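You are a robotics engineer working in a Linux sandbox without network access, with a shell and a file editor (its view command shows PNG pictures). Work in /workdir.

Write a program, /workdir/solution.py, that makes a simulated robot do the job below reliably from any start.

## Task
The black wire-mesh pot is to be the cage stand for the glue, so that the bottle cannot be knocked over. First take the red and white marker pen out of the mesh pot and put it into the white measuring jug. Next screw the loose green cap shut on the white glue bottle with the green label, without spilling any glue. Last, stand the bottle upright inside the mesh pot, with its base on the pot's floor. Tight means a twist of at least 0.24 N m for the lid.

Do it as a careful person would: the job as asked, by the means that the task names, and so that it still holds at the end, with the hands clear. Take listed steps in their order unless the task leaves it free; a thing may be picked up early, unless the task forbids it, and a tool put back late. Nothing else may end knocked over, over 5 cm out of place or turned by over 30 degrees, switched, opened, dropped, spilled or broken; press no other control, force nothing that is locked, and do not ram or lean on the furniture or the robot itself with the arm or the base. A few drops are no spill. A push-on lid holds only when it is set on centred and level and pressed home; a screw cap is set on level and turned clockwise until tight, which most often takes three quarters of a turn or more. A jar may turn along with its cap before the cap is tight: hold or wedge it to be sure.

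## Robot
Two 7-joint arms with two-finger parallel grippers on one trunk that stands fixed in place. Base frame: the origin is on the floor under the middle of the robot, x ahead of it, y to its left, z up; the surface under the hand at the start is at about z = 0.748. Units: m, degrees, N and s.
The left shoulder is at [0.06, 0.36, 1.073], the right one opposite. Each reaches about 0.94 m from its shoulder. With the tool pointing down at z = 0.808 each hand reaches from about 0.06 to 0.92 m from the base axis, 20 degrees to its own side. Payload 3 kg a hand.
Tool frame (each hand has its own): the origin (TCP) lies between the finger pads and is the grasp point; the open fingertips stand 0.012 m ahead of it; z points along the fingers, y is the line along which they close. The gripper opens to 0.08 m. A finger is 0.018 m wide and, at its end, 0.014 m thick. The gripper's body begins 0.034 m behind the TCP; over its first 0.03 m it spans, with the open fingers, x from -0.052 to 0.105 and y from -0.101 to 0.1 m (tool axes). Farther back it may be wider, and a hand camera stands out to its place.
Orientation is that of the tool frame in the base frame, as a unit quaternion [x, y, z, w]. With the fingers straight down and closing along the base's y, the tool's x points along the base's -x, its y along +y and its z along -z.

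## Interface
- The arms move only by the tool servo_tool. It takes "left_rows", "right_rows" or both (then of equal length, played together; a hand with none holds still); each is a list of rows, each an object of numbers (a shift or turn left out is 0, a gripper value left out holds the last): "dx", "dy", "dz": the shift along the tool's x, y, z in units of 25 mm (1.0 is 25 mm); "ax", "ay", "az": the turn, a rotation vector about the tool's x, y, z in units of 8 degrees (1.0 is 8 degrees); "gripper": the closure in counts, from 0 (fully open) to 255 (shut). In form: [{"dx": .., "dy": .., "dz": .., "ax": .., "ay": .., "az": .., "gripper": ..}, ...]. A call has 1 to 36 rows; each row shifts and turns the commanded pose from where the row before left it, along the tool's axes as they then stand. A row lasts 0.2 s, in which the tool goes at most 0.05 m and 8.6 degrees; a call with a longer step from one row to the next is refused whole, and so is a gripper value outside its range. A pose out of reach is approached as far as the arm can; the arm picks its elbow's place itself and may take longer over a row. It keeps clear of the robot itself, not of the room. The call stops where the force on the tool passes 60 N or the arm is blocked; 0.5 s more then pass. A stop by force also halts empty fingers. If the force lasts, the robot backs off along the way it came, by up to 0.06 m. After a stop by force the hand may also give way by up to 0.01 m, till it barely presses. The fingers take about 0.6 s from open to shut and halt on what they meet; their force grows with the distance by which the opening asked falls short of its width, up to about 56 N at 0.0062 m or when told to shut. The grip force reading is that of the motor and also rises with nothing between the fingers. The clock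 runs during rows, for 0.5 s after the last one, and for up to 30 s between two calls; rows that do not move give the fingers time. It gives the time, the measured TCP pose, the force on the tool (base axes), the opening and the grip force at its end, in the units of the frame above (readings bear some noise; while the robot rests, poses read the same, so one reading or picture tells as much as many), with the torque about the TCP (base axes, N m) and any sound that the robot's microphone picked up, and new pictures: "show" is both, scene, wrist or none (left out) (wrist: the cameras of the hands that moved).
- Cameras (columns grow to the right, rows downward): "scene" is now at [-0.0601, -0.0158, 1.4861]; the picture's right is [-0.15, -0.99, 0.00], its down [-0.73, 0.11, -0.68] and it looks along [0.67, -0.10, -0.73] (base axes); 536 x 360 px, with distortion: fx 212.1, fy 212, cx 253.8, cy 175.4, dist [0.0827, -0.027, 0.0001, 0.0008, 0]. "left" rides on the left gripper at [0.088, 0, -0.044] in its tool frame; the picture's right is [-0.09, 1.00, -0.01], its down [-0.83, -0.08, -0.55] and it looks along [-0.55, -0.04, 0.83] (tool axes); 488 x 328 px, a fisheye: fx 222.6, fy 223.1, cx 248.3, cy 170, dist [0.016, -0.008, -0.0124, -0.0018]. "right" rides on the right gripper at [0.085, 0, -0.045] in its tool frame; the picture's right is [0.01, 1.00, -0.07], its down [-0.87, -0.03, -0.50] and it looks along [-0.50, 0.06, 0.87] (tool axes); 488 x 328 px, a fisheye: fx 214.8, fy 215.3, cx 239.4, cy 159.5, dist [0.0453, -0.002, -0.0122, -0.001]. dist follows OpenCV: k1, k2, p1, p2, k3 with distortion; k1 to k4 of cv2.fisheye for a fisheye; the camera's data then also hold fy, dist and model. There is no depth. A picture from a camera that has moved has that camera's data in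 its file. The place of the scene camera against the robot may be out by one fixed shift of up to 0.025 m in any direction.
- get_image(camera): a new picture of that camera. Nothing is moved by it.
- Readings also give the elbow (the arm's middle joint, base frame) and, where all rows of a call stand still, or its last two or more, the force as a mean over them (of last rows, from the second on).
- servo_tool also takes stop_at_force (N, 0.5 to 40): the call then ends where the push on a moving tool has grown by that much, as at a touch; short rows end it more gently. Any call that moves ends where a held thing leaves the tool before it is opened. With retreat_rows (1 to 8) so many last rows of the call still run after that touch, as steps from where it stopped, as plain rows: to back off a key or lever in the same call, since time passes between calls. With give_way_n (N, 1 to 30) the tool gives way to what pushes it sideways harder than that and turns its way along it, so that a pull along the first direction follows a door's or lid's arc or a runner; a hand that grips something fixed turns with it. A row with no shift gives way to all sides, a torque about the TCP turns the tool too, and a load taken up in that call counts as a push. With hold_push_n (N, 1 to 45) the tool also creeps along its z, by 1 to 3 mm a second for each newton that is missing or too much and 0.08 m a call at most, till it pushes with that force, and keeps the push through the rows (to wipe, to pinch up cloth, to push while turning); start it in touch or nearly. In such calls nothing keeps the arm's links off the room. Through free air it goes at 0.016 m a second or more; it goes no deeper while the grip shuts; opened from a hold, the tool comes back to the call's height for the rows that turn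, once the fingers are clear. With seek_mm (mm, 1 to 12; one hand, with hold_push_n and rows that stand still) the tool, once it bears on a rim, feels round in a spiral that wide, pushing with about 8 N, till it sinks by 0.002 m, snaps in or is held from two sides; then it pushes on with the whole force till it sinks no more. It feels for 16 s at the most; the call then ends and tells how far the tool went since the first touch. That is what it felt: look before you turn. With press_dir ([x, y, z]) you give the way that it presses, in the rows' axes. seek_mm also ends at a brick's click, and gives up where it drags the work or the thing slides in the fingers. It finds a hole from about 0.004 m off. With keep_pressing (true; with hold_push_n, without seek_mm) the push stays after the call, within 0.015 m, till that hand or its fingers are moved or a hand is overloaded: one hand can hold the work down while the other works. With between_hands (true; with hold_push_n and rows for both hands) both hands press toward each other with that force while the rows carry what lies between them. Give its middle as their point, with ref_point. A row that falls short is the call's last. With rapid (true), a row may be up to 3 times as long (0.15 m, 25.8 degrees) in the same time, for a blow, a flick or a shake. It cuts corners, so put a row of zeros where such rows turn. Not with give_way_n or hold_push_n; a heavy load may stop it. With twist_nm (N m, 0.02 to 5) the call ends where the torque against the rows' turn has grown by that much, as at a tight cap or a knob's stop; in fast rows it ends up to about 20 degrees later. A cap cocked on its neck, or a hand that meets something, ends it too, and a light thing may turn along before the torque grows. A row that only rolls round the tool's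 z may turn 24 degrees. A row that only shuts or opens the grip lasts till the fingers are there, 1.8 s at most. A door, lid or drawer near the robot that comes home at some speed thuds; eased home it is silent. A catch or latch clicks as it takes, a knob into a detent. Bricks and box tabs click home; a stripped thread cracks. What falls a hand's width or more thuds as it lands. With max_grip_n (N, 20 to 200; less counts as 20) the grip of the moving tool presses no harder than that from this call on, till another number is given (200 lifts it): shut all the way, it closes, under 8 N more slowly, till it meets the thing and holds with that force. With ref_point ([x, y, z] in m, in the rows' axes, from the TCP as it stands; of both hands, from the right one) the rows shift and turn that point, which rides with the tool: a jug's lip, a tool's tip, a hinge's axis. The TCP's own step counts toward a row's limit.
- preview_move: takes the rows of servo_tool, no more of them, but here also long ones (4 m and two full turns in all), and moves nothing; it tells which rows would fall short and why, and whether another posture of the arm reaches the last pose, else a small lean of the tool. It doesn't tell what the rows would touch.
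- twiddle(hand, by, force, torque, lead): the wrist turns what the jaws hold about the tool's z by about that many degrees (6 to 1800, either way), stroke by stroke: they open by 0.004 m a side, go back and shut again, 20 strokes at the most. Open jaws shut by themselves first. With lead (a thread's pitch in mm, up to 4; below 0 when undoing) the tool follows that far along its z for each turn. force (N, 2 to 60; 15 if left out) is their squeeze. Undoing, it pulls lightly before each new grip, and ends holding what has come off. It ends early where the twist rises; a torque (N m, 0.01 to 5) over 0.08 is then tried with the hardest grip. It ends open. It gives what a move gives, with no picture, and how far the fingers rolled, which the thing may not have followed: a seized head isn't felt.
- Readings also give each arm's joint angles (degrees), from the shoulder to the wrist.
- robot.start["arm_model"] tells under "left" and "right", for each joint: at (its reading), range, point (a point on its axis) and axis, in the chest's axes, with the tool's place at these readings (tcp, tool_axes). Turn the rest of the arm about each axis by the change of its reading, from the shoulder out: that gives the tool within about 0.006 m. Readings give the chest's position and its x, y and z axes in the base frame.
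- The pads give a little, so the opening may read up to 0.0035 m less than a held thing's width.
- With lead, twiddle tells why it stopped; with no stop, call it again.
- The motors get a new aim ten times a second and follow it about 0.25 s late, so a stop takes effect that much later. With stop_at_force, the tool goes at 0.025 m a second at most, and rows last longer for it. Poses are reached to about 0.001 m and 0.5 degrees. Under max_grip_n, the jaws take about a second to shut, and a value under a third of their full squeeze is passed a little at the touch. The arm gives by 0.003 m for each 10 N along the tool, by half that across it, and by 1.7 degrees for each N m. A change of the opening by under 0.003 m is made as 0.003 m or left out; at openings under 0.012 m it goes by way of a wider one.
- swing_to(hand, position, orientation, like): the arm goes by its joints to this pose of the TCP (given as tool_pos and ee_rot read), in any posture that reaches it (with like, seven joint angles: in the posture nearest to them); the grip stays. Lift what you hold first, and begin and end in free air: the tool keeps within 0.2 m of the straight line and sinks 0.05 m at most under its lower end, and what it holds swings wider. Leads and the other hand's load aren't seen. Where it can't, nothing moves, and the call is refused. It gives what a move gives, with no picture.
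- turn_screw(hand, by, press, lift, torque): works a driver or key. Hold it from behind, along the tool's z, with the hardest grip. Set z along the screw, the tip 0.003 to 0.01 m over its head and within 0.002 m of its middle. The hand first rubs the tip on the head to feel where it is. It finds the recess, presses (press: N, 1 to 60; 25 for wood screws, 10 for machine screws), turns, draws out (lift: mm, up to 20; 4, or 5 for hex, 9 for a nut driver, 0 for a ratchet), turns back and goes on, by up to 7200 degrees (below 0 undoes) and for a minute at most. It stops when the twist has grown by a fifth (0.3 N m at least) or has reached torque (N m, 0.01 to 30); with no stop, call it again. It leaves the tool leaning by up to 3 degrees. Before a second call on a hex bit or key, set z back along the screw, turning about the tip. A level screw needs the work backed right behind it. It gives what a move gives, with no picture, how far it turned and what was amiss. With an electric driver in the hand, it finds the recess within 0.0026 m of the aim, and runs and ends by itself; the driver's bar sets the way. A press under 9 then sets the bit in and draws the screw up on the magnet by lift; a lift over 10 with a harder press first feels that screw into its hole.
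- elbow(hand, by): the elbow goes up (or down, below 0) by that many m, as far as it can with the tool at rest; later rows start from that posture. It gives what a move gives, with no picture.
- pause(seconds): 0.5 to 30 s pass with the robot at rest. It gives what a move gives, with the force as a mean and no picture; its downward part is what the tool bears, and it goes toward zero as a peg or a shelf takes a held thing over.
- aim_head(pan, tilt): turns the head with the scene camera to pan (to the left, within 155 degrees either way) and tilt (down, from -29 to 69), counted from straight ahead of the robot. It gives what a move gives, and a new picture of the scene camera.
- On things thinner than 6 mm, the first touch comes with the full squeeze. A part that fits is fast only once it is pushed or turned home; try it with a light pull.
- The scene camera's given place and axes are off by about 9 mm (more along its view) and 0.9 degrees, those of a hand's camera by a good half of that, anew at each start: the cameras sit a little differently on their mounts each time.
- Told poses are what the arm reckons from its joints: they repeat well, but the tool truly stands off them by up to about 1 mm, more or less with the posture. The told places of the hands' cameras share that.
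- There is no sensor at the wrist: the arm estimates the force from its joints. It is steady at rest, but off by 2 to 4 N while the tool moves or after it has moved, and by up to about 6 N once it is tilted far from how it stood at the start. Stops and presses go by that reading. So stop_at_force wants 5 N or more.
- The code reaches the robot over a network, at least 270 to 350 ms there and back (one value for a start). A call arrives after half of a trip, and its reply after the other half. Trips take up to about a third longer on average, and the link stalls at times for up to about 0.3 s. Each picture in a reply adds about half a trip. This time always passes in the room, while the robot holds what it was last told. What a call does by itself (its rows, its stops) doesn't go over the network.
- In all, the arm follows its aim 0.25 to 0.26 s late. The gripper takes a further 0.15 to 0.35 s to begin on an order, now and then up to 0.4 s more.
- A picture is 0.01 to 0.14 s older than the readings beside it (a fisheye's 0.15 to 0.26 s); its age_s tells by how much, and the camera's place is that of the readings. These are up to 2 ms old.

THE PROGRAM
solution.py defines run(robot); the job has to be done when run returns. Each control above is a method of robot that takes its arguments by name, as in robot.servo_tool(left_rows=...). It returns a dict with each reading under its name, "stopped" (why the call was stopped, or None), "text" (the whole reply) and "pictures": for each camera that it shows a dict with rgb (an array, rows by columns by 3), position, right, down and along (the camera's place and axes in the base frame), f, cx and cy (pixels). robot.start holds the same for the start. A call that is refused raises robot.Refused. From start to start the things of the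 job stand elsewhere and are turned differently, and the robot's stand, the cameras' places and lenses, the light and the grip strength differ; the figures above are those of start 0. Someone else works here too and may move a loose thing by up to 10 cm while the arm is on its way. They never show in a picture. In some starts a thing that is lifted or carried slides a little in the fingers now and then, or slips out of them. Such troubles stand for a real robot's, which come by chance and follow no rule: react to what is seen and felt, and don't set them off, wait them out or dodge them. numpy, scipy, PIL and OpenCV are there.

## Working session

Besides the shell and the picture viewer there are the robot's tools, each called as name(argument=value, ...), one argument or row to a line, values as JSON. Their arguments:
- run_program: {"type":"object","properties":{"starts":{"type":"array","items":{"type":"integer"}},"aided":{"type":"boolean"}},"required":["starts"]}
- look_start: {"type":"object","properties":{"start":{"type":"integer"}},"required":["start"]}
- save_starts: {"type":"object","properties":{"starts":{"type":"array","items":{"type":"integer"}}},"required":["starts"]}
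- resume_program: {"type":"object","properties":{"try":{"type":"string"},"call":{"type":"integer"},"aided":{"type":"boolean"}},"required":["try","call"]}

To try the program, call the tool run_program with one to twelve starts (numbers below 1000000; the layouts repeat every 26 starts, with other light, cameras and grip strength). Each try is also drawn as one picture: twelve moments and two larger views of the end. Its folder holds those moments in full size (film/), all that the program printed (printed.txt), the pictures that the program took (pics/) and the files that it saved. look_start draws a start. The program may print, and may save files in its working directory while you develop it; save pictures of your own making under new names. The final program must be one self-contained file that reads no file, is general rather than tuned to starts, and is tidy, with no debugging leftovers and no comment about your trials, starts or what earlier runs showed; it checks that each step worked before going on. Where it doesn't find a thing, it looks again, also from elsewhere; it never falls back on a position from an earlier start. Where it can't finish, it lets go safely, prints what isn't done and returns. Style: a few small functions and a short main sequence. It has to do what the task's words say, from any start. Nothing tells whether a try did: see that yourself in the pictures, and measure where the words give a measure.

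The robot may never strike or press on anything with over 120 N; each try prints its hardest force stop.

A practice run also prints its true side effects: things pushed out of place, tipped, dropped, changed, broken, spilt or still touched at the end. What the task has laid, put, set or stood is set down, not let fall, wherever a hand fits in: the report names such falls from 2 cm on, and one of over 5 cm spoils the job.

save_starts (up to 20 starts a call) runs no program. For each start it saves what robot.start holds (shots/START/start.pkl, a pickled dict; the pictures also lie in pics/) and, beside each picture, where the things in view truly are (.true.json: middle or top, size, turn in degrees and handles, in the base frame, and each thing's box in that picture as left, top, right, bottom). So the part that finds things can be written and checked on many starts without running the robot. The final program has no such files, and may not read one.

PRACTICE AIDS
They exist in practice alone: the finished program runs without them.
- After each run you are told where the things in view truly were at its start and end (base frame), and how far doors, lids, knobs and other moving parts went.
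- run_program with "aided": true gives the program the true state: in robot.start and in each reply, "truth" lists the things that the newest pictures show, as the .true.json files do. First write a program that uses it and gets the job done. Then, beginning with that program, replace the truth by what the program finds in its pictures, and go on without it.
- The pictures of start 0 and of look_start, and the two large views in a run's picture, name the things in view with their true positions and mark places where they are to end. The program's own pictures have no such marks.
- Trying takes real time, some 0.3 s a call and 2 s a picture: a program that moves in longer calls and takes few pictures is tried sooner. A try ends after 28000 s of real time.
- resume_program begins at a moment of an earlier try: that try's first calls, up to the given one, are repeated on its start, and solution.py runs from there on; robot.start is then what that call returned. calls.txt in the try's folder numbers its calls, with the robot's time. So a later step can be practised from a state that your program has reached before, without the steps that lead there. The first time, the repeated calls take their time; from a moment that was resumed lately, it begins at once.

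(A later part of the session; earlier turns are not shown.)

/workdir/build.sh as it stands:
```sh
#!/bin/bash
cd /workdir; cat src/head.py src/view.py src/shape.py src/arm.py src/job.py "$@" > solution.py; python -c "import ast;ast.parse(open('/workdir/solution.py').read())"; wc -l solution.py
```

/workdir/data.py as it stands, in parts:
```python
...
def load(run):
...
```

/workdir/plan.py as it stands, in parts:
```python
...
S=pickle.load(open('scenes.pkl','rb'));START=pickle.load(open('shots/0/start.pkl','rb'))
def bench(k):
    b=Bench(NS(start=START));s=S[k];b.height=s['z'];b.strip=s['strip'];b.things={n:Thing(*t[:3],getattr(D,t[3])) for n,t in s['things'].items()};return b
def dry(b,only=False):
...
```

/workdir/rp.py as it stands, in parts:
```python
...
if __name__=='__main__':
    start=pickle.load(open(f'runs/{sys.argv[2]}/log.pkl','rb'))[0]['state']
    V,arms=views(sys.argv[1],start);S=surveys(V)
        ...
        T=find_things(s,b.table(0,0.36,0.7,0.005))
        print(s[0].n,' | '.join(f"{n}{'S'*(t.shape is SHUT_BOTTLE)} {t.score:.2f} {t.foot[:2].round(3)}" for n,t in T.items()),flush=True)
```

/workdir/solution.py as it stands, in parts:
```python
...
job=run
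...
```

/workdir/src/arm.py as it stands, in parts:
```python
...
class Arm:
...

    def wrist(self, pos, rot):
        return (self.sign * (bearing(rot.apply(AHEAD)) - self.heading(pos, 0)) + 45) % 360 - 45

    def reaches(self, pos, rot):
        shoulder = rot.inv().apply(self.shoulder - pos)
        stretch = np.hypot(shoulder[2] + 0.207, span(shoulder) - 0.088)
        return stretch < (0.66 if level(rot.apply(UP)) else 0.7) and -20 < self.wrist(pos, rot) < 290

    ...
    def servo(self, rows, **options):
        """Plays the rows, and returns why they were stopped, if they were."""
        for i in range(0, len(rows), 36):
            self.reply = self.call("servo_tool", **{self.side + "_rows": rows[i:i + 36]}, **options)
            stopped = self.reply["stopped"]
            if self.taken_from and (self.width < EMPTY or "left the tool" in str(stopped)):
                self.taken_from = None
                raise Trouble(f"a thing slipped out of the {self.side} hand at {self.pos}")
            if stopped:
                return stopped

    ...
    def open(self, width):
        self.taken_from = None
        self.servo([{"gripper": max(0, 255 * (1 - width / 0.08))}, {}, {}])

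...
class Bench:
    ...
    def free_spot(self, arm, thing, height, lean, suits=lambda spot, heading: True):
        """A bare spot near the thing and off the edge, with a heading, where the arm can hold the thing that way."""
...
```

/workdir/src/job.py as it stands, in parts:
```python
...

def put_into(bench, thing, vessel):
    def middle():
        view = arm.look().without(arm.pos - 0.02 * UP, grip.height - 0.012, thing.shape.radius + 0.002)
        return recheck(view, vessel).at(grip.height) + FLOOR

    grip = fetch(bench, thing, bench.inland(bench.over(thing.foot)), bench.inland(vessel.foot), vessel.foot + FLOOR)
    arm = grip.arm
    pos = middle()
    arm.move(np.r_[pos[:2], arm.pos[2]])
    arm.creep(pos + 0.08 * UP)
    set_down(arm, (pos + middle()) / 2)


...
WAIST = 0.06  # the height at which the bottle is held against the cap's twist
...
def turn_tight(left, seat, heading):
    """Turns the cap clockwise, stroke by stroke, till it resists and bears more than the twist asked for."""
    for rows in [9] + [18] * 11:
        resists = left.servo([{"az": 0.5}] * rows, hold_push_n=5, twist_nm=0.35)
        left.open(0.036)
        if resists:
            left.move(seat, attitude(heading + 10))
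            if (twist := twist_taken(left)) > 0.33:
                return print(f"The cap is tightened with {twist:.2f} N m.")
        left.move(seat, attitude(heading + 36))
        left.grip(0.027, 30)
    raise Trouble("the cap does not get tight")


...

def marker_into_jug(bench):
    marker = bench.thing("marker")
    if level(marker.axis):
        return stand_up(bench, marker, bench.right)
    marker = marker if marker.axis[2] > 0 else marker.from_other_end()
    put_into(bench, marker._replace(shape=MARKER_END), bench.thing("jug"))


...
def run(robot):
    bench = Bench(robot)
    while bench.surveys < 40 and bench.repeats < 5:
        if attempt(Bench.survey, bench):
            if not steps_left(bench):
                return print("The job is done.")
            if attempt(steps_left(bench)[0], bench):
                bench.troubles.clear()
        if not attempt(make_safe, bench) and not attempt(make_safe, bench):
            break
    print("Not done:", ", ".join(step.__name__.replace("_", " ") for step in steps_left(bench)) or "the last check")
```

run_program(
  starts=[123,127,128,129,45,71,97,62,60,53,46,67],
  aided=true,
)

```text
start 123: the program ran to its end; ended at 827 s after 394 calls; force stops 0; side effects: none; picture: runs/025_start123/film.png
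truly, at the start (base frame, m): marker pen middle [0.858, -0.137, 0.823], turned -10.0 degrees; measuring jug middle [0.806, -0.325, 0.826], turned -20.0 degrees; glue bottle middle [0.647, 0.035, 0.823], turned -170.0 degrees; pen pot top [0.873, -0.138, 0.759], turned 174.0 degrees; lid middle [0.704, 0.274, 0.762], turned -105.0 degrees
truly, at the end (base frame, m): marker pen middle [0.791, -0.322, 0.825], turned 178.0 degrees; measuring jug middle [0.806, -0.325, 0.826], turned -20.0 degrees; glue bottle middle [0.867, -0.137, 0.828], turned 178.0 degrees; pen pot top [0.871, -0.138, 0.759], turned 175.0 degrees
truly, parts that move: paint box lid turns from 0 (shut) to 122 (open) degrees: 122 at the start, 122 to 122 on the way, 122 at the end; heat tool switch slides from 0 (shut) to 14 (open) mm: 0 at the start, 0 to 0 on the way, 0 at the end; art book cover turns from 0 (shut) to 180 (open) degrees: -0 at the start, -0 to -0 on the way, -0 at the end
Trouble: a thing slipped out of the right hand at [ 0.888  -0.1433  1.0561]
The cap is tightened with 0.69 N m.
The job is done.

start 127: the program ran to its end; ended at 703 s after 344 calls; force stops 0; side effects: none; picture: runs/025_start127/film.png
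truly, at the start (base frame, m): marker pen middle [0.564, -0.271, 0.818], turned 113.0 degrees; measuring jug middle [0.637, -0.583, 0.819], turned -2.0 degrees; glue bottle middle [0.776, -0.155, 0.815], turned -106.0 degrees; pen pot top [0.581, -0.271, 0.75], turned 6.0 degrees; pen pot middle [0.581, -0.271, 0.795], turned 6.0 degrees
truly, at the end (base frame, m): marker pen middle [0.622, -0.583, 0.818], turned -10.0 degrees; measuring jug middle [0.637, -0.583, 0.819], turned -2.0 degrees; glue bottle middle [0.582, -0.272, 0.819], turned -108.0 degrees; pen pot top [0.581, -0.271, 0.75], turned 6.0 degrees; lid middle [0.582, -0.272, 0.884], turned 16.0 degrees; pen pot middle [0.581, -0.271, 0.795], turned 6.0 degrees; sponge middle [0.817, -0.322, 0.765]; rinsing bowl middle [0.852, -0.513, 0.779], turned -35.0 degrees
truly, parts that move: heat tool switch slides from 0 (shut) to 14 (open) mm: 0 at the start, 0 to 0 on the way, 0 at the end; paint box lid turns from 0 (shut) to 122 (open) degrees: 122 at the start, 122 to 122 on the way, 122 at the end; art book cover turns from 0 (shut) to 180 (open) degrees: -0 at the start, -0 to -0 on the way, -0 at the end
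The cap is tightened with 0.40 N m.
The job is done.

start 128: the program ran to its end; ended at 584 s after 277 calls; force stops 0; side effects: none; picture: runs/025_start128/film.png
truly, at the start (base frame, m): marker pen middle [0.744, -0.083, 0.818], turned 93.0 degrees; measuring jug middle [0.649, -0.396, 0.819], turned 149.0 degrees; glue bottle middle [0.684, 0.057, 0.815], turned 138.0 degrees; pen pot top [0.759, -0.089, 0.75], turned -14.0 degrees; lid middle [0.662, 0.226, 0.754], turned -135.0 degrees
truly, at the end (base frame, m): marker pen middle [0.66, -0.404, 0.818], turned 8.0 degrees; measuring jug middle [0.649, -0.396, 0.819], turned 149.0 degrees; glue bottle middle [0.759, -0.089, 0.819], turned 123.0 degrees; pen pot top [0.759, -0.089, 0.75], turned -14.0 degrees; sponge middle [0.828, -0.295, 0.765]; lid middle [0.759, -0.089, 0.884], turned -63.0 degrees
truly, parts that move: heat tool switch slides from 0 (shut) to 14 (open) mm: 0 at the start, 0 to 0 on the way, 0 at the end; paint box lid turns from 0 (shut) to 122 (open) degrees: 122 at the start, 122 to 122 on the way, 122 at the end; art book cover turns from 0 (shut) to 180 (open) degrees: -0 at the start, -0 to -0 on the way, -0 at the end
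The cap is tightened with 0.63 N m.
The job is done.

start 129: the program ran to its end; ended at 579 s after 285 calls; force stops 0; side effects: none; picture: runs/025_start129/film.png
truly, at the start (base frame, m): marker pen middle [0.79, -0.353, 0.814], turned 73.0 degrees; measuring jug middle [0.709, -0.517, 0.815], turned 2.0 degrees; glue bottle middle [0.718, 0.085, 0.811], turned 7.0 degrees; pen pot top [0.803, -0.364, 0.746], turned -33.0 degrees; lid middle [0.653, 0.276, 0.75], turned -66.0 degrees
truly, at the end (base frame, m): marker pen middle [0.693, -0.518, 0.814], turned 103.0 degrees; measuring jug middle [0.709, -0.517, 0.815], turned 2.0 degrees; glue bottle middle [0.802, -0.365, 0.815], turned -27.0 degrees; pen pot top [0.803, -0.364, 0.746], turned -33.0 degrees; lid middle [0.802, -0.365, 0.88], turned -18.0 degrees; pen pot middle [0.803, -0.364, 0.791], turned -33.0 degrees; felt pen middle [0.874, 0.45, 0.75], turned -87.0 degrees
truly, parts that move: paint box lid turns from 0 (shut) to 122 (open) degrees: 122 at the start, 122 to 122 on the way, 122 at the end; heat tool switch slides from 0 (shut) to 14 (open) mm: 0 at the start, 0 to 0 on the way, 0 at the end; art book cover turns from 0 (shut) to 180 (open) degrees: -0 at the start, -0 to -0 on the way, -0 at the end
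The cap is tightened with 0.49 N m.
The job is done.

start 45: the program ran to its end; ended at 710 s after 343 calls; force stops 0; side effects: none; picture: runs/025_start45/film.png
truly, at the start (base frame, m): marker pen middle [0.858, -0.137, 0.823], turned -10.0 degrees; measuring jug middle [0.806, -0.325, 0.826], turned -20.0 degrees; glue bottle middle [0.647, 0.035, 0.823], turned -170.0 degrees; pen pot top [0.873, -0.138, 0.759], turned 174.0 degrees; lid middle [0.704, 0.274, 0.762], turned -105.0 degrees
truly, at the end (base frame, m): marker pen middle [0.791, -0.319, 0.825], turned -33.0 degrees; measuring jug middle [0.807, -0.324, 0.826], turned -20.0 degrees; glue bottle middle [0.865, -0.139, 0.828], turned 176.0 degrees; pen pot top [0.872, -0.138, 0.759], turned 174.0 degrees
truly, parts that move: paint box lid turns from 0 (shut) to 122 (open) degrees: 122 at the start, 122 to 122 on the way, 122 at the end; heat tool switch slides from 0 (shut) to 14 (open) mm: 0 at the start, 0 to 0 on the way, 0 at the end; art book cover turns from 0 (shut) to 180 (open) degrees: -0 at the start, -0 to -0 on the way, -0 at the end
The cap is tightened with 0.57 N m.
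The job is done.

start 71: the program ran to its end; ended at 712 s after 345 calls; force stops 0; side effects: none; picture: runs/025_start71/film.png
truly, at the start (base frame, m): marker pen middle [0.888, -0.142, 0.827], turned -5.0 degrees; measuring jug middle [0.806, -0.325, 0.826], turned -20.0 degrees; glue bottle middle [0.647, 0.035, 0.823], turned -170.0 degrees; pen pot top [0.873, -0.138, 0.759], turned 174.0 degrees; lid middle [0.704, 0.274, 0.762], turned -105.0 degrees
truly, at the end (base frame, m): marker pen middle [0.797, -0.321, 0.825], turned -90.0 degrees; measuring jug middle [0.806, -0.325, 0.826], turned -20.0 degrees; glue bottle middle [0.865, -0.138, 0.828], turned 176.0 degrees; pen pot top [0.873, -0.138, 0.759], turned 174.0 degrees
truly, parts that move: paint box lid turns from 0 (shut) to 122 (open) degrees: 122 at the start, 122 to 122 on the way, 122 at the end; heat tool switch slides from 0 (shut) to 14 (open) mm: 0 at the start, 0 to 0 on the way, 0 at the end; art book cover turns from 0 (shut) to 180 (open) degrees: -0 at the start, -0 to -0 on the way, -0 at the end
The cap is tightened with 0.72 N m.
The job is done.

start 97: the program ran to its end; ended at 696 s after 344 calls; force stops 0; side effects: none; picture: runs/025_start97/film.png
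truly, at the start (base frame, m): marker pen middle [0.857, -0.137, 0.823], turned -10.0 degrees; measuring jug middle [0.806, -0.325, 0.826], turned -20.0 degrees; glue bottle middle [0.647, 0.035, 0.823], turned -170.0 degrees; pen pot top [0.872, -0.138, 0.759], turned 174.0 degrees; lid middle [0.704, 0.274, 0.762], turned -105.0 degrees
truly, at the end (base frame, m): marker pen middle [0.79, -0.318, 0.825], turned -33.0 degrees; measuring jug middle [0.806, -0.324, 0.826], turned -20.0 degrees; glue bottle middle [0.869, -0.14, 0.828], turned 175.0 degrees; pen pot top [0.872, -0.138, 0.759], turned 174.0 degrees
truly, parts that move: paint box lid turns from 0 (shut) to 122 (open) degrees: 122 at the start, 122 to 122 on the way, 122 at the end; heat tool switch slides from 0 (shut) to 14 (open) mm: 0 at the start, 0 to 0 on the way, 0 at the end; art book cover turns from 0 (shut) to 180 (open) degrees: -0 at the start, -0 to -0 on the way, -0 at the end
The cap is tightened with 0.49 N m.
The job is done.

start 62: the program ran to its end; ended at 688 s after 333 calls; force stops 0; side effects: none; picture: runs/025_start62/film.png
truly, at the start (base frame, m): marker pen middle [0.831, 0.037, 0.822], turned -55.0 degrees; measuring jug middle [0.799, -0.38, 0.823], turned -131.0 degrees; glue bottle middle [0.754, 0.234, 0.82], turned -162.0 degrees; pen pot top [0.814, 0.034, 0.755], turned -161.0 degrees; lid middle [0.7, 0.299, 0.759], turned -34.0 degrees
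truly, at the end (base frame, m): marker pen middle [0.811, -0.367, 0.822], turned -90.0 degrees; measuring jug middle [0.799, -0.38, 0.823], turned -131.0 degrees; glue bottle middle [0.813, 0.036, 0.824], turned -175.0 degrees; pen pot top [0.814, 0.034, 0.755], turned -161.0 degrees
truly, parts that move: paint box lid turns from 0 (shut) to 122 (open) degrees: 122 at the start, 122 to 122 on the way, 122 at the end; heat tool switch slides from 0 (shut) to 14 (open) mm: 0 at the start, 0 to 0 on the way, 0 at the end; art book cover turns from 0 (shut) to 180 (open) degrees: -0 at the start, -0 to -0 on the way, -0 at the end
The cap is tightened with 0.56 N m.
The job is done.

start 60: the program ran to its end; ended at 702 s after 341 calls; force stops 0; side effects: none; picture: runs/025_start60/film.png
truly, at the start (base frame, m): marker pen middle [0.825, -0.058, 0.827], turned 112.0 degrees; measuring jug middle [0.757, -0.428, 0.828], turned -116.0 degrees; glue bottle middle [0.676, 0.057, 0.824], turned -80.0 degrees; pen pot top [0.842, -0.058, 0.759], turned 5.0 degrees
truly, at the end (base frame, m): marker pen middle [0.761, -0.416, 0.827], turned 91.0 degrees; measuring jug middle [0.757, -0.428, 0.828], turned -116.0 degrees; glue bottle middle [0.841, -0.058, 0.828], turned -88.0 degrees; pen pot top [0.842, -0.058, 0.759], turned 5.0 degrees
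truly, parts that move: heat tool switch slides from 0 (shut) to 14 (open) mm: 0 at the start, 0 to 0 on the way, 0 at the end; paint box lid turns from 0 (shut) to 122 (open) degrees: 122 at the start, 122 to 122 on the way, 122 at the end; art book cover turns from 0 (shut) to 180 (open) degrees: -0 at the start, -0 to -0 on the way, -0 at the end
The cap is tightened with 0.53 N m.
The job is done.

start 53: the program ran to its end; ended at 682 s after 338 calls; force stops 0; side effects: none; picture: runs/025_start53/film.png
truly, at the start (base frame, m): marker pen middle [0.823, 0.02, 0.826], turned -50.0 degrees; measuring jug middle [0.662, -0.371, 0.827], turned -58.0 degrees; glue bottle middle [0.672, -0.103, 0.824], turned 119.0 degrees; pen pot top [0.807, 0.015, 0.759], turned -156.0 degrees; lid middle [0.7, 0.246, 0.763], turned -94.0 degrees
truly, at the end (base frame, m): marker pen middle [0.654, -0.358, 0.827], turned -29.0 degrees; measuring jug middle [0.662, -0.371, 0.827], turned -58.0 degrees; glue bottle middle [0.804, 0.017, 0.828], turned 129.0 degrees; pen pot top [0.807, 0.015, 0.759], turned -156.0 degrees; rinsing bowl middle [0.885, -0.483, 0.785], turned -145.0 degrees; sponge middle [0.87, -0.339, 0.774]
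truly, parts that move: heat tool switch slides from 0 (shut) to 14 (open) mm: 0 at the start, 0 to 0 on the way, 0 at the end; paint box lid turns from 0 (shut) to 122 (open) degrees: 122 at the start, 122 to 122 on the way, 122 at the end; art book cover turns from 0 (shut) to 180 (open) degrees: -0 at the start, -0 to -0 on the way, -0 at the end
The cap is tightened with 0.57 N m.
The job is done.

start 46: the program ran to its end; ended at 686 s after 335 calls; force stops 0; side effects: none; picture: runs/025_start46/film.png
truly, at the start (base frame, m): marker pen middle [0.716, -0.122, 0.813], turned 93.0 degrees; measuring jug middle [0.69, -0.268, 0.814], turned -7.0 degrees; glue bottle middle [0.804, 0.003, 0.81], turned -61.0 degrees; pen pot top [0.731, -0.128, 0.745], turned -14.0 degrees; lid middle [0.744, 0.231, 0.749], turned -61.0 degrees
truly, at the end (base frame, m): marker pen middle [0.675, -0.267, 0.813], turned 119.0 degrees; measuring jug middle [0.69, -0.268, 0.814], turned -7.0 degrees; glue bottle middle [0.731, -0.129, 0.814], turned -69.0 degrees; pen pot top [0.731, -0.128, 0.745], turned -14.0 degrees; lid middle [0.731, -0.129, 0.879], turned 9.0 degrees; pen pot middle [0.731, -0.128, 0.79], turned -14.0 degrees
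truly, parts that move: heat tool switch slides from 0 (shut) to 14 (open) mm: 0 at the start, 0 to 0 on the way, 0 at the end; paint box lid turns from 0 (shut) to 122 (open) degrees: 122 at the start, 122 to 122 on the way, 122 at the end; art book cover turns from 0 (shut) to 180 (open) degrees: -0 at the start, -0 to -0 on the way, -0 at the end
The cap is tightened with 0.53 N m.
The job is done.

start 67: the program ran to its end; ended at 708 s after 349 calls; force stops 0; side effects: none; picture: runs/025_start67/film.png
truly, at the start (base frame, m): marker pen middle [0.755, 0.087, 0.822], turned 116.0 degrees; measuring jug middle [0.711, -0.083, 0.823], turned 158.0 degrees; glue bottle middle [0.735, 0.295, 0.819], turned 169.0 degrees; pen pot top [0.772, 0.088, 0.754], turned 10.0 degrees; lid middle [0.634, 0.308, 0.758], turned -142.0 degrees; pen pot middle [0.772, 0.088, 0.799], turned 10.0 degrees
truly, at the end (base frame, m): marker pen middle [0.722, -0.091, 0.822], turned 122.0 degrees; measuring jug middle [0.711, -0.083, 0.823], turned 158.0 degrees; glue bottle middle [0.768, 0.087, 0.823], turned 153.0 degrees; pen pot top [0.772, 0.088, 0.754], turned 10.0 degrees; bauble card middle [0.765, 0.624, 0.751], turned -98.0 degrees; felt pen middle [0.87, 0.478, 0.758], turned -87.0 degrees; lid middle [0.768, 0.087, 0.888], turned -61.0 degrees
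truly, parts that move: heat tool switch slides from 0 (shut) to 14 (open) mm: 0 at the start, 0 to 0 on the way, 0 at the end; paint box lid turns from 0 (shut) to 122 (open) degrees: 122 at the start, 122 to 122 on the way, 122 at the end; art book cover turns from 0 (shut) to 180 (open) degrees: -0 at the start, -0 to -0 on the way, -0 at the end
The cap is tightened with 0.36 N m.
The job is done.
```

```bash
cd /workdir && cat > tw.py <<'E'
import re,sys,glob,numpy as np
for run in sys.argv[1:]:
    o=[]
    for l in open(run+'/trace.txt'):
        m=re.search(r'Mz (\S+) (\S+) q \[.*, (-?\d+)\]',l)
        if m and 'twist_taken' in l:
            if '/grip' in l: o.append('| %.2f G'%prev)
            o.append(('O' if '/open' in l else '')+'%.2f'%((float(m[1])-float(m[2]))/2))
        if m: prev=(float(m[1])-float(m[2]))/2
    print(run[5:],*o)
E
python tw.py runs/024_* runs/025_*
```

```text
024_start112 | -0.11 G -0.10 0.00 0.01 0.17 0.38 0.53 O-0.09
024_start116 | 0.26 G 0.28 0.30 0.35 0.33 0.54 0.66 0.59 0.55 0.59 0.65 0.65 0.65 0.64 O0.20
024_start117 | -0.03 G -0.02 0.10 0.27 0.46 0.71 O-0.03
024_start118 | 0.08 G 0.09 0.11 0.12 0.24 0.43 0.66 O0.13
024_start119 | 0.10 G 0.08 0.28 0.31 0.30 0.32 0.48 0.77 O0.14
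024_start120 | -0.29 G -0.29 -0.26 -0.20 -0.21 -0.01 0.17 0.19 0.21 0.19 0.19 0.18 0.19 0.23 O-0.34
024_start121 | -0.29 G -0.34 -0.33 -0.23 -0.02 0.30 O-0.17
024_start122 | 0.02 G 0.04 0.24 0.30 0.57 O0.08
024_start123
024_start124 | 0.01 G 0.01 0.19 0.43 0.61 O0.02
024_start125 | -0.02 G -0.00 0.16 0.28 0.55 O0.10
024_start126 | -0.04 G -0.03 0.20 0.49 O0.06
025_start123 | -0.20 G -0.21 -0.20 -0.09 0.11 0.27 0.52 O-0.17
025_start127 | -0.34 G -0.31 -0.29 -0.10 0.09 0.14 0.14 0.12 0.21 O-0.19
025_start128 | 0.19 G 0.21 0.17 0.20 0.34 0.65 0.85 O0.23
025_start129 | -0.06 G 0.01 0.06 0.04 0.02 0.01 0.02 0.01 0.01 0.04 0.02 0.05 0.07 0.10 O0.09 | 0.12 G 0.11 0.28 0.41 0.66 O0.17
025_start45 | 0.16 G 0.15 0.20 0.38 0.60 0.59 0.73 O0.09
025_start46 | -0.03 G -0.05 0.11 0.26 0.53 O0.01
025_start53 | 0.29 G 0.27 0.34 0.36 0.56 0.85 O0.24
025_start60 | -0.05 G -0.03 0.12 0.29 0.58 O0.05
025_start62 | 0.11 G 0.12 0.18 0.47 0.67 O0.10
025_start67 | 0.10 G 0.10 0.08 0.05 0.24 0.43 0.50 0.47 0.46 0.49 0.47 0.51 0.49 0.46 O0.10
025_start71 | 0.11 G 0.12 0.30 0.28 0.29 0.24 0.28 0.42 0.56 0.83 O-0.03
025_start97 | 0.17 G 0.13 0.18 0.15 0.17 0.31 0.59 0.69 O0.20
```

```bash
cd /workdir && python - <<'E'
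def edit(p,*pairs):
    s=open(p).read()
    for a,b in pairs:
        assert s.count(a)==1,a
        s=s.replace(a,b)
    open(p,'w').write(s)
edit('src/job.py',
('''                return print(f"The cap is tightened with {twist:.2f} N m.")
''','''                print(f"The cap is tightened with {twist:.2f} N m.")
                return
'''),
('''                return print("The job is done.")
''','''                print("The job is done.")
                return
'''),
('''def put_into(bench, thing, vessel):
''','''def put_into(bench, thing, vessel):
    """Stands the thing on the vessel's floor, with a look at the vessel on the way down."""
'''),
('''def marker_into_jug(bench):
''','''def marker_into_jug(bench):
    """Puts the marker into the jug; a fallen one is first stood up."""
'''))
edit('src/arm.py',
('hand at {self.pos}")','hand at {self.pos.round(3)}")'),
('''    def wrist(self, pos, rot):
''','''    def wrist(self, pos, rot):
        """How far the wrist is turned from straight out at this pose."""
'''),
('''    def reaches(self, pos, rot):
''','''    def reaches(self, pos, rot):
        """Whether the pose is within the arm's stretch and the wrist's range."""
'''))
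E
./build.sh && awk 'length>120{print FILENAME": "FNR}' solution.py; grep -n -E "open\(|pickle|truth|import " solution.py | grep -v "\.open(\|def open"; python plan.py | grep -c True; rm -rf src_021; cp -r src src_026
```

```text
860 solution.py
6:from collections import Counter, namedtuple
7:from copy import copy
8:from itertools import combinations, product
10:import cv2
11:import numpy as np
12:from scipy.optimize import least_squares
13:from scipy.spatial.transform import Rotation as Rot
25
```

run_program(
  starts=[1300,1301,1302,1303,1304,1305,1306,1307,1308,1309,1310,1311],
)

```text
start 1300: the program ran to its end; ended at 1813 s after 868 calls; force stops 0; side effects: none; picture: runs/026_start1300/film.png
truly, at the start (base frame, m): marker pen middle [0.594, -0.051, 0.819], turned -5.0 degrees; measuring jug middle [0.573, -0.444, 0.82], turned -89.0 degrees; glue bottle middle [0.651, 0.17, 0.817], turned 13.0 degrees; pen pot top [0.586, -0.066, 0.752], turned -112.0 degrees; lid middle [0.663, 0.232, 0.756], turned -83.0 degrees; pen pot middle [0.586, -0.066, 0.797], turned -112.0 degrees
truly, at the end (base frame, m): marker pen middle [0.567, -0.428, 0.819], turned 135.0 degrees; measuring jug middle [0.573, -0.444, 0.82], turned -89.0 degrees; glue bottle middle [0.585, -0.066, 0.821], turned -9.0 degrees; pen pot top [0.586, -0.066, 0.752], turned -112.0 degrees; lid middle [0.585, -0.066, 0.885], turned 10.0 degrees
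truly, parts that move: heat tool switch slides from 0 (shut) to 14 (open) mm: 0 at the start, 0 to 0 on the way, 0 at the end; paint box lid turns from 0 (shut) to 122 (open) degrees: 122 at the start, 122 to 122 on the way, 122 at the end; art book cover turns from 0 (shut) to 180 (open) degrees: -0 at the start, -0 to -0 on the way, -0 at the end; ink pad lid turns from 0 (shut) to 180 (open) degrees: 180 at the start, 180 to 180 on the way, 180 at the end
Trouble: a thing slipped out of the right hand at [ 0.592 -0.054  0.945]
Trouble: a thing slipped out of the right hand at [ 0.668 -0.362  1.047]
Trouble: a thing slipped out of the right hand at [ 0.647 -0.224  0.825]
Trouble: a thing slipped out of the left hand at [0.7   0.369 0.788]
The cap is tightened with 0.74 N m.
The job is done.

start 1301: the program ran to its end; ended at 690 s after 344 calls; force stops 0; side effects: none; picture: runs/026_start1301/film.png
truly, at the start (base frame, m): marker pen middle [0.823, 0.02, 0.826], turned -50.0 degrees; measuring jug middle [0.662, -0.371, 0.827], turned -58.0 degrees; glue bottle middle [0.672, -0.103, 0.824], turned 119.0 degrees; pen pot top [0.807, 0.015, 0.759], turned -156.0 degrees
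truly, at the end (base frame, m): marker pen middle [0.657, -0.358, 0.827], turned -93.0 degrees; measuring jug middle [0.662, -0.371, 0.827], turned -58.0 degrees; glue bottle middle [0.805, 0.015, 0.828], turned 130.0 degrees; pen pot top [0.807, 0.015, 0.759], turned -156.0 degrees; rinsing bowl middle [0.885, -0.483, 0.785], turned -145.0 degrees; sponge middle [0.87, -0.339, 0.774]
truly, parts that move: heat tool switch slides from 0 (shut) to 14 (open) mm: 0 at the start, 0 to 0 on the way, 0 at the end; paint box lid turns from 0 (shut) to 122 (open) degrees: 122 at the start, 122 to 122 on the way, 122 at the end; art book cover turns from 0 (shut) to 180 (open) degrees: -0 at the start, -0 to -0 on the way, -0 at the end
The cap is tightened with 0.68 N m.
The job is done.

start 1302: the program ran to its end; ended at 742 s after 356 calls; force stops 0; side effects: none; picture: runs/026_start1302/film.png
truly, at the start (base frame, m): marker pen middle [0.722, 0.04, 0.816], turned -154.0 degrees; measuring jug middle [0.706, -0.366, 0.817], turned 39.0 degrees; glue bottle middle [0.647, -0.055, 0.813], turned 134.0 degrees; pen pot top [0.721, 0.056, 0.748], turned 99.0 degrees; lid middle [0.702, 0.249, 0.752], turned -87.0 degrees; pen pot middle [0.721, 0.056, 0.793], turned 99.0 degrees
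truly, at the end (base frame, m): marker pen middle [0.694, -0.377, 0.816], turned -119.0 degrees; measuring jug middle [0.706, -0.366, 0.817], turned 39.0 degrees; glue bottle middle [0.72, 0.057, 0.817], turned 138.0 degrees; pen pot top [0.721, 0.056, 0.748], turned 99.0 degrees; lid middle [0.72, 0.057, 0.882], turned 1.0 degrees
truly, parts that move: heat tool switch slides from 0 (shut) to 14 (open) mm: 0 at the start, 0 to 0 on the way, 0 at the end; paint box lid turns from 0 (shut) to 122 (open) degrees: 122 at the start, 122 to 122 on the way, 122 at the end; art book cover turns from 0 (shut) to 180 (open) degrees: -0 at the start, -0 to -0 on the way, -0 at the end
The cap is tightened with 0.48 N m.
The job is done.

start 1303: the program ran to its end; ended at 687 s after 333 calls; force stops 0; side effects: none; picture: runs/026_start1303/film.png
truly, at the start (base frame, m): marker pen middle [0.584, -0.197, 0.813], turned 139.0 degrees; measuring jug middle [0.638, -0.416, 0.814], turned 131.0 degrees; glue bottle middle [0.59, -0.014, 0.811], turned 2.0 degrees; pen pot top [0.6, -0.189, 0.746], turned 33.0 degrees; pen pot middle [0.6, -0.189, 0.791], turned 33.0 degrees
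truly, at the end (base frame, m): marker pen middle [0.646, -0.43, 0.813], turned 70.0 degrees; measuring jug middle [0.638, -0.416, 0.814], turned 131.0 degrees; glue bottle middle [0.599, -0.189, 0.815], turned -13.0 degrees; pen pot top [0.6, -0.189, 0.746], turned 33.0 degrees; lid middle [0.599, -0.189, 0.879], turned -29.0 degrees; pen pot middle [0.6, -0.189, 0.791], turned 33.0 degrees; sponge middle [0.792, -0.364, 0.761]; rinsing bowl middle [0.84, -0.542, 0.774], turned -63.0 degrees
truly, parts that move: heat tool switch slides from 0 (shut) to 14 (open) mm: 0 at the start, 0 to 0 on the way, 0 at the end; paint box lid turns from 0 (shut) to 122 (open) degrees: 122 at the start, 122 to 122 on the way, 122 at the end; art book cover turns from 0 (shut) to 180 (open) degrees: -0 at the start, -0 to -0 on the way, -0 at the end
The cap is tightened with 0.53 N m.
The job is done.

start 1304: the program ran to its end; ended at 1601 s after 848 calls; force stops 0; side effects: none; picture: runs/026_start1304/film.png
truly, at the start (base frame, m): marker pen middle [0.699, 0.062, 0.825], turned -71.0 degrees; measuring jug middle [0.669, -0.229, 0.826], turned 44.0 degrees; glue bottle middle [0.561, 0.231, 0.822], turned 132.0 degrees; pen pot top [0.683, 0.063, 0.757], turned -178.0 degrees; lid middle [0.625, 0.267, 0.761], turned -142.0 degrees
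truly, at the end (base frame, m): marker pen middle [0.66, -0.24, 0.825], turned -110.0 degrees; measuring jug middle [0.669, -0.229, 0.826], turned 44.0 degrees; glue bottle middle [0.645, 0.218, 0.822], turned 136.0 degrees; pen pot top [0.683, 0.063, 0.757], turned -178.0 degrees; lid middle [0.688, 0.47, 0.761], turned 135.0 degrees; rinsing bowl middle [0.855, -0.406, 0.785], turned -77.0 degrees; bauble card middle [0.813, 0.586, 0.754], turned -90.0 degrees; felt pen middle [0.874, 0.441, 0.761], turned -88.0 degrees
truly, parts that move: heat tool switch slides from 0 (shut) to 14 (open) mm: 0 at the start, 0 to 0 on the way, 0 at the end; paint box lid turns from 0 (shut) to 122 (open) degrees: 122 at the start, 122 to 122 on the way, 122 at the end; art book cover turns from 0 (shut) to 180 (open) degrees: -0 at the start, -0 to -0 on the way, -0 at the end; ink pad lid turns from 0 (shut) to 180 (open) degrees: 180 at the start, 180 to 180 on the way, 180 at the end
Trouble: a thing slipped out of the left hand at [0.561 0.23  0.911]
Trouble: a thing slipped out of the left hand at [0.666 0.388 0.899]
Trouble: a thing slipped out of the left hand at [0.661 0.408 0.772]
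Trouble: a thing slipped out of the left hand at [0.706 0.432 0.802]
Trouble: there is no free spot for the cap
Trouble: there is no free spot for the cap
Trouble: there is no free spot for the cap
Trouble: there is no free spot for the cap
Trouble: there is no free spot for the cap
Not done: cap onto bottle, bottle into pot

start 1305: the program ran to its end; ended at 690 s after 338 calls; force stops 0; side effects: none; picture: runs/026_start1305/film.png
truly, at the start (base frame, m): marker pen middle [0.687, -0.036, 0.814], turned 135.0 degrees; measuring jug middle [0.629, -0.414, 0.815], turned 18.0 degrees; glue bottle middle [0.596, 0.202, 0.812], turned 75.0 degrees; pen pot top [0.703, -0.03, 0.747], turned 29.0 degrees; lid middle [0.67, 0.199, 0.751], turned -113.0 degrees
truly, at the end (base frame, m): marker pen middle [0.613, -0.42, 0.814], turned 103.0 degrees; measuring jug middle [0.629, -0.414, 0.815], turned 18.0 degrees; glue bottle middle [0.7, -0.03, 0.816], turned 61.0 degrees; pen pot top [0.703, -0.03, 0.747], turned 29.0 degrees
truly, parts that move: heat tool switch slides from 0 (shut) to 14 (open) mm: 0 at the start, 0 to 0 on the way, 0 at the end; paint box lid turns from 0 (shut) to 122 (open) degrees: 122 at the start, 122 to 122 on the way, 122 at the end
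The cap is tightened with 0.62 N m.
The job is done.

start 1306: the program ran to its end; ended at 701 s after 343 calls; force stops 0; side effects: none; picture: runs/026_start1306/film.png
truly, at the start (base frame, m): marker pen middle [0.742, -0.157, 0.816], turned -70.0 degrees; measuring jug middle [0.735, -0.358, 0.817], turned 139.0 degrees; glue bottle middle [0.747, 0.184, 0.813], turned 38.0 degrees; pen pot top [0.726, -0.156, 0.748], turned -177.0 degrees; lid middle [0.692, 0.259, 0.752], turned -46.0 degrees
truly, at the end (base frame, m): marker pen middle [0.747, -0.37, 0.816], turned -21.0 degrees; measuring jug middle [0.735, -0.358, 0.817], turned 139.0 degrees; glue bottle middle [0.724, -0.157, 0.817], turned 16.0 degrees; pen pot top [0.726, -0.156, 0.748], turned -177.0 degrees; lid middle [0.724, -0.157, 0.882], turned 20.0 degrees; pen pot middle [0.726, -0.156, 0.793], turned -177.0 degrees
truly, parts that move: heat tool switch slides from 0 (shut) to 14 (open) mm: 0 at the start, 0 to 0 on the way, 0 at the end; paint box lid turns from 0 (shut) to 122 (open) degrees: 122 at the start, 122 to 122 on the way, 122 at the end; art book cover turns from 0 (shut) to 180 (open) degrees: -0 at the start, -0 to -0 on the way, -0 at the end
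The cap is tightened with 0.64 N m.
The job is done.

start 1307: the program ran to its end; ended at 963 s after 466 calls; force stops 0; side effects: none; picture: runs/026_start1307/film.png
truly, at the start (base frame, m): marker pen middle [0.67, -0.116, 0.83], turned 177.0 degrees; measuring jug middle [0.717, -0.421, 0.831], turned 105.0 degrees; glue bottle middle [0.658, 0.074, 0.827], turned 134.0 degrees; pen pot top [0.678, -0.101, 0.762], turned 70.0 degrees; pen pot middle [0.678, -0.101, 0.807], turned 70.0 degrees; lid middle [0.667, 0.287, 0.766], turned -36.0 degrees
truly, at the end (base frame, m): marker pen middle [0.722, -0.439, 0.83], turned 175.0 degrees; measuring jug middle [0.717, -0.421, 0.831], turned 105.0 degrees; glue bottle middle [0.677, -0.102, 0.831], turned 123.0 degrees; pen pot top [0.678, -0.101, 0.762], turned 70.0 degrees; lid middle [0.677, -0.102, 0.896], turned 31.0 degrees
truly, parts that move: heat tool switch slides from 0 (shut) to 14 (open) mm: 0 at the start, 0 to 0 on the way, 0 at the end; paint box lid turns from 0 (shut) to 122 (open) degrees: 122 at the start, 122 to 122 on the way, 122 at the end; art book cover turns from 0 (shut) to 180 (open) degrees: -0 at the start, -0 to -0 on the way, -0 at the end
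Trouble: a thing slipped out of the right hand at [ 0.668 -0.116  0.956]
Trouble: a thing slipped out of the right hand at [ 0.669 -0.116  1.061]
The cap is tightened with 0.62 N m.
The job is done.

start 1308: the program ran to its end; ended at 698 s after 342 calls; force stops 0; side effects: none; picture: runs/026_start1308/film.png
truly, at the start (base frame, m): marker pen middle [0.825, -0.058, 0.827], turned 112.0 degrees; measuring jug middle [0.757, -0.428, 0.828], turned -116.0 degrees; glue bottle middle [0.676, 0.057, 0.824], turned -80.0 degrees; pen pot top [0.842, -0.058, 0.759], turned 5.0 degrees; lid middle [0.698, 0.297, 0.763], turned -77.0 degrees
truly, at the end (base frame, m): marker pen middle [0.762, -0.413, 0.827], turned 112.0 degrees; measuring jug middle [0.757, -0.428, 0.828], turned -116.0 degrees; glue bottle middle [0.84, -0.059, 0.828], turned -89.0 degrees; pen pot top [0.842, -0.058, 0.759], turned 5.0 degrees
truly, parts that move: heat tool switch slides from 0 (shut) to 14 (open) mm: 0 at the start, 0 to 0 on the way, 0 at the end; paint box lid turns from 0 (shut) to 122 (open) degrees: 122 at the start, 122 to 122 on the way, 122 at the end; art book cover turns from 0 (shut) to 180 (open) degrees: -0 at the start, -0 to -0 on the way, -0 at the end
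The cap is tightened with 0.51 N m.
The job is done.

start 1309: the program ran to its end; ended at 612 s after 300 calls; force stops 0; side effects: none; picture: runs/026_start1309/film.png
truly, at the start (base frame, m): marker pen middle [0.64, -0.16, 0.82], turned 53.0 degrees; measuring jug middle [0.656, -0.463, 0.821], turned -141.0 degrees; glue bottle middle [0.747, -0.019, 0.818], turned 98.0 degrees; pen pot top [0.648, -0.175, 0.753], turned -54.0 degrees; lid middle [0.679, 0.189, 0.757], turned -113.0 degrees; pen pot middle [0.648, -0.175, 0.798], turned -54.0 degrees
truly, at the end (base frame, m): marker pen middle [0.669, -0.454, 0.82], turned 24.0 degrees; measuring jug middle [0.656, -0.463, 0.821], turned -141.0 degrees; glue bottle middle [0.647, -0.175, 0.822], turned 87.0 degrees; pen pot top [0.648, -0.175, 0.753], turned -54.0 degrees; lid middle [0.647, -0.175, 0.886], turned -42.0 degrees; pen pot middle [0.648, -0.175, 0.798], turned -54.0 degrees
truly, parts that move: paint box lid turns from 0 (shut) to 122 (open) degrees: 122 at the start, 122 to 122 on the way, 122 at the end; heat tool switch slides from 0 (shut) to 14 (open) mm: 0 at the start, 0 to 0 on the way, 0 at the end; art book cover turns from 0 (shut) to 180 (open) degrees: -0 at the start, -0 to -0 on the way, -0 at the end
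The cap is tightened with 0.55 N m.
The job is done.

start 1310: the program ran to its end; ended at 693 s after 341 calls; force stops 0; side effects: none; picture: runs/026_start1310/film.png
truly, at the start (base frame, m): marker pen middle [0.831, 0.037, 0.822], turned -55.0 degrees; measuring jug middle [0.799, -0.38, 0.823], turned -131.0 degrees; glue bottle middle [0.754, 0.234, 0.82], turned -162.0 degrees; pen pot top [0.814, 0.034, 0.755], turned -161.0 degrees; lid middle [0.7, 0.299, 0.759], turned -34.0 degrees
truly, at the end (base frame, m): marker pen middle [0.809, -0.369, 0.822], turned -161.0 degrees; measuring jug middle [0.799, -0.38, 0.823], turned -131.0 degrees; glue bottle middle [0.814, 0.034, 0.824], turned -175.0 degrees; pen pot top [0.815, 0.034, 0.755], turned -161.0 degrees
truly, parts that move: paint box lid turns from 0 (shut) to 122 (open) degrees: 122 at the start, 122 to 122 on the way, 122 at the end; heat tool switch slides from 0 (shut) to 14 (open) mm: 0 at the start, 0 to 0 on the way, 0 at the end; art book cover turns from 0 (shut) to 180 (open) degrees: -0 at the start, -0 to -0 on the way, -0 at the end
The cap is tightened with 0.58 N m.
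The job is done.

start 1311: the program ran to its end; ended at 925 s after 460 calls; force stops 0; side effects: none; picture: runs/026_start1311/film.png
truly, at the start (base frame, m): marker pen middle [0.8, -0.157, 0.828], turned 59.0 degrees; measuring jug middle [0.73, -0.387, 0.829], turned -107.0 degrees; glue bottle middle [0.654, -0.027, 0.825], turned 70.0 degrees; pen pot top [0.81, -0.17, 0.76], turned -48.0 degrees; lid middle [0.702, 0.228, 0.764], turned -107.0 degrees
truly, at the end (base frame, m): marker pen middle [0.733, -0.374, 0.828], turned 42.0 degrees; measuring jug middle [0.73, -0.387, 0.829], turned -107.0 degrees; glue bottle middle [0.808, -0.171, 0.829], turned 54.0 degrees; pen pot top [0.81, -0.17, 0.76], turned -48.0 degrees; lid middle [0.808, -0.171, 0.894], turned -41.0 degrees
truly, parts that move: paint box lid turns from 0 (shut) to 122 (open) degrees: 122 at the start, 122 to 122 on the way, 122 at the end; heat tool switch slides from 0 (shut) to 14 (open) mm: 0 at the start, 0 to 0 on the way, 0 at the end; art book cover turns from 0 (shut) to 180 (open) degrees: -0 at the start, -0 to -0 on the way, -0 at the end
Trouble: a thing slipped out of the right hand at [ 0.8   -0.159  1.014]
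Trouble: a thing slipped out of the right hand at [ 0.801 -0.164  1.027]
The cap is tightened with 0.63 N m.
The job is done.
```

```bash
cd /workdir && sed -i "s|start=pickle.load(open(f'runs/{sys.argv\[2\]}/log.pkl','rb'))\[0\]\['state'\]|start=pickle.load(open(f'shots/{sys.argv[2]}/start.pkl','rb'))|; s/{t.foot\[:2\].round(3)}/{t.foot[:2].round(3)}{t.axis.round(1) if t.axis[2]<0.99 else str()}/" rp.py; grep -n "start=" rp.py | head -2
```

```text
20:    start=pickle.load(open(f'shots/{sys.argv[2]}/start.pkl','rb'))
22:    b=Bench(NS(start=start|dict(pictures={v.c:v.picture for v in V[:2]})))
```

save_starts(
  starts=[1304],
)

```text
shots/1304: start.pkl, pics/000_scene.true.json, pics/000_right.true.json, pics/000_left.true.json
```

View /workdir/runs/026_start1304/film.png

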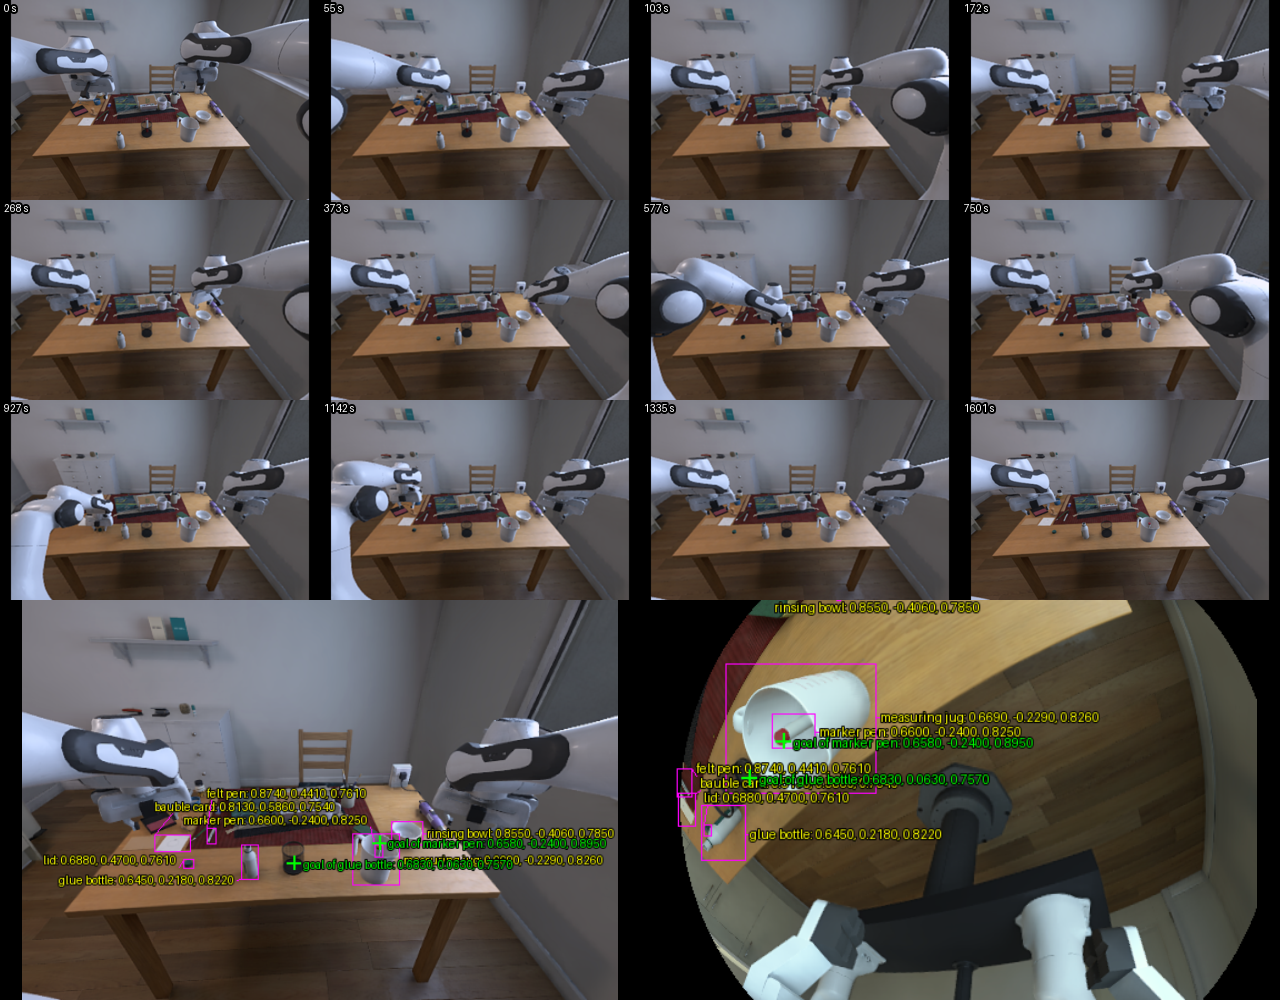

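```bash
cd /workdir && cat >> rp.py <<'E'
    b.things=T;pickle.dump(dict(z=b.height,strip=b.strip,things={n:(*t[:3],[k for k,v in globals().items() if v is t.shape][0]) for n,t in T.items()}),open('last_scene.pkl','wb'))
E
python rp.py 026_start1304 1304 | sed -E 's/jug.*pot/pot/'; python - <<'E'
from plan import *
S['x']=pickle.load(open('last_scene.pkl','rb'));b=bench('x');b.marker_in_jug=True;print(dry(b))
print(b.free_spot(b.right,b.things['bottle'],WAIST,87))
# where the other things stand on the left of the bare strip
import json
for k in range(26):
    if k not in S: continue
    a,f,bk=S[k]['strip'];o={}
    for j in glob.glob(f'shots/{k}/pics/*.true.json'):
        d=json.load(open(j));d=d['things'] if isinstance(d,dict) else d
        for t in d:
            c=np.array(t.get('centre') or t['top'])
            if c[1]>0.33 and c@a<bk+0.05 and c[2]>0.7 and t['name']!='lid': o[t['name']]=f"y{c[1]:.2f} in{c@a-f:.2f} {t['size']}"
    print(k,f'{bk-f:.2f}',o)
E
```

```text
0.7524046110340523 (array([0.9976, 0.0698, 0.    ]), np.float64(0.5449999999999999), np.float64(0.8099999999999999))
9 pot 0.62 [0.682 0.063] | bottle 0.74 [0.562 0.232] | marker 0.59 [0.698 0.061] | cap 0.75 [0.626 0.267]
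96 pot 0.62 [0.683 0.064] | bottle 0.73 [0.562 0.231] | cap 0.80 [0.625 0.267]
161 pot 0.65 [0.682 0.064] | bottle 0.72 [0.564 0.228] | cap 0.78 [0.626 0.266]
230 pot 0.61 [0.682 0.063] | bottle 0.69 [0.595 0.118] | cap 0.89 [0.625 0.267]
304 pot 0.58 [0.682 0.063] | bottle 0.67 [0.595 0.118] | cap 0.88 [0.635 0.383][-0. -0. -1.]
369 pot 0.63 [0.683 0.063] | bottle 0.72 [0.646 0.218] | cap 0.88 [0.636 0.383][-0. -0. -1.]
434 pot 0.61 [0.682 0.064] | bottle 0.72 [0.645 0.218] | cap 0.87 [0.651 0.398][ 0.9  0.5 -0. ]
495 pot 0.63 [0.682 0.063] | bottle 0.71 [0.645 0.218] | cap 0.86 [0.708 0.433][-0. -0. -1.]
552 pot 0.64 [0.682 0.063] | bottle 0.72 [0.646 0.218] | cap 0.87 [0.703 0.434][-0. -0. -1.]
615 pot 0.62 [0.682 0.063] | bottle 0.71 [0.645 0.218] | cap 0.86 [0.693 0.473][1. 0. 0.]
678 pot 0.64 [0.682 0.063] | bottle 0.68 [0.646 0.218] | cap 0.84 [0.688 0.47 ]
727 pot 0.63 [0.682 0.063] | bottle 0.71 [0.646 0.218] | cap 0.87 [0.688 0.469]
774 pot 0.62 [0.683 0.063] | bottle 0.72 [0.645 0.218] | cap 0.86 [0.688 0.469]
821 pot 0.64 [0.682 0.063] | bottle 0.71 [0.646 0.218] | cap 0.86 [0.688 0.468]
868 pot 0.61 [0.682 0.063] | bottle 0.71 [0.645 0.218] | cap 0.87 [0.688 0.469]
(False, ['there is no free spot for the cap'])
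(array([0.6453, 0.2181, 0.7524]), np.float64(9.646642180136247))
0 0.27 {}
1 0.27 {}
2 0.27 {}
3 0.26 {}
4 0.27 {}
5 0.27 {}
6 0.26 {}
8 0.26 {}
9 0.26 {}
10 0.26 {}
11 0.27 {}
12 0.27 {}
13 0.26 {}
14 0.27 {}
15 0.27 {}
16 0.26 {}
17 0.27 {}
18 0.26 {}
19 0.27 {}
20 0.26 {}
21 0.27 {}
22 0.27 {}
23 0.27 {}
24 0.27 {}
25 0.27 {}
```

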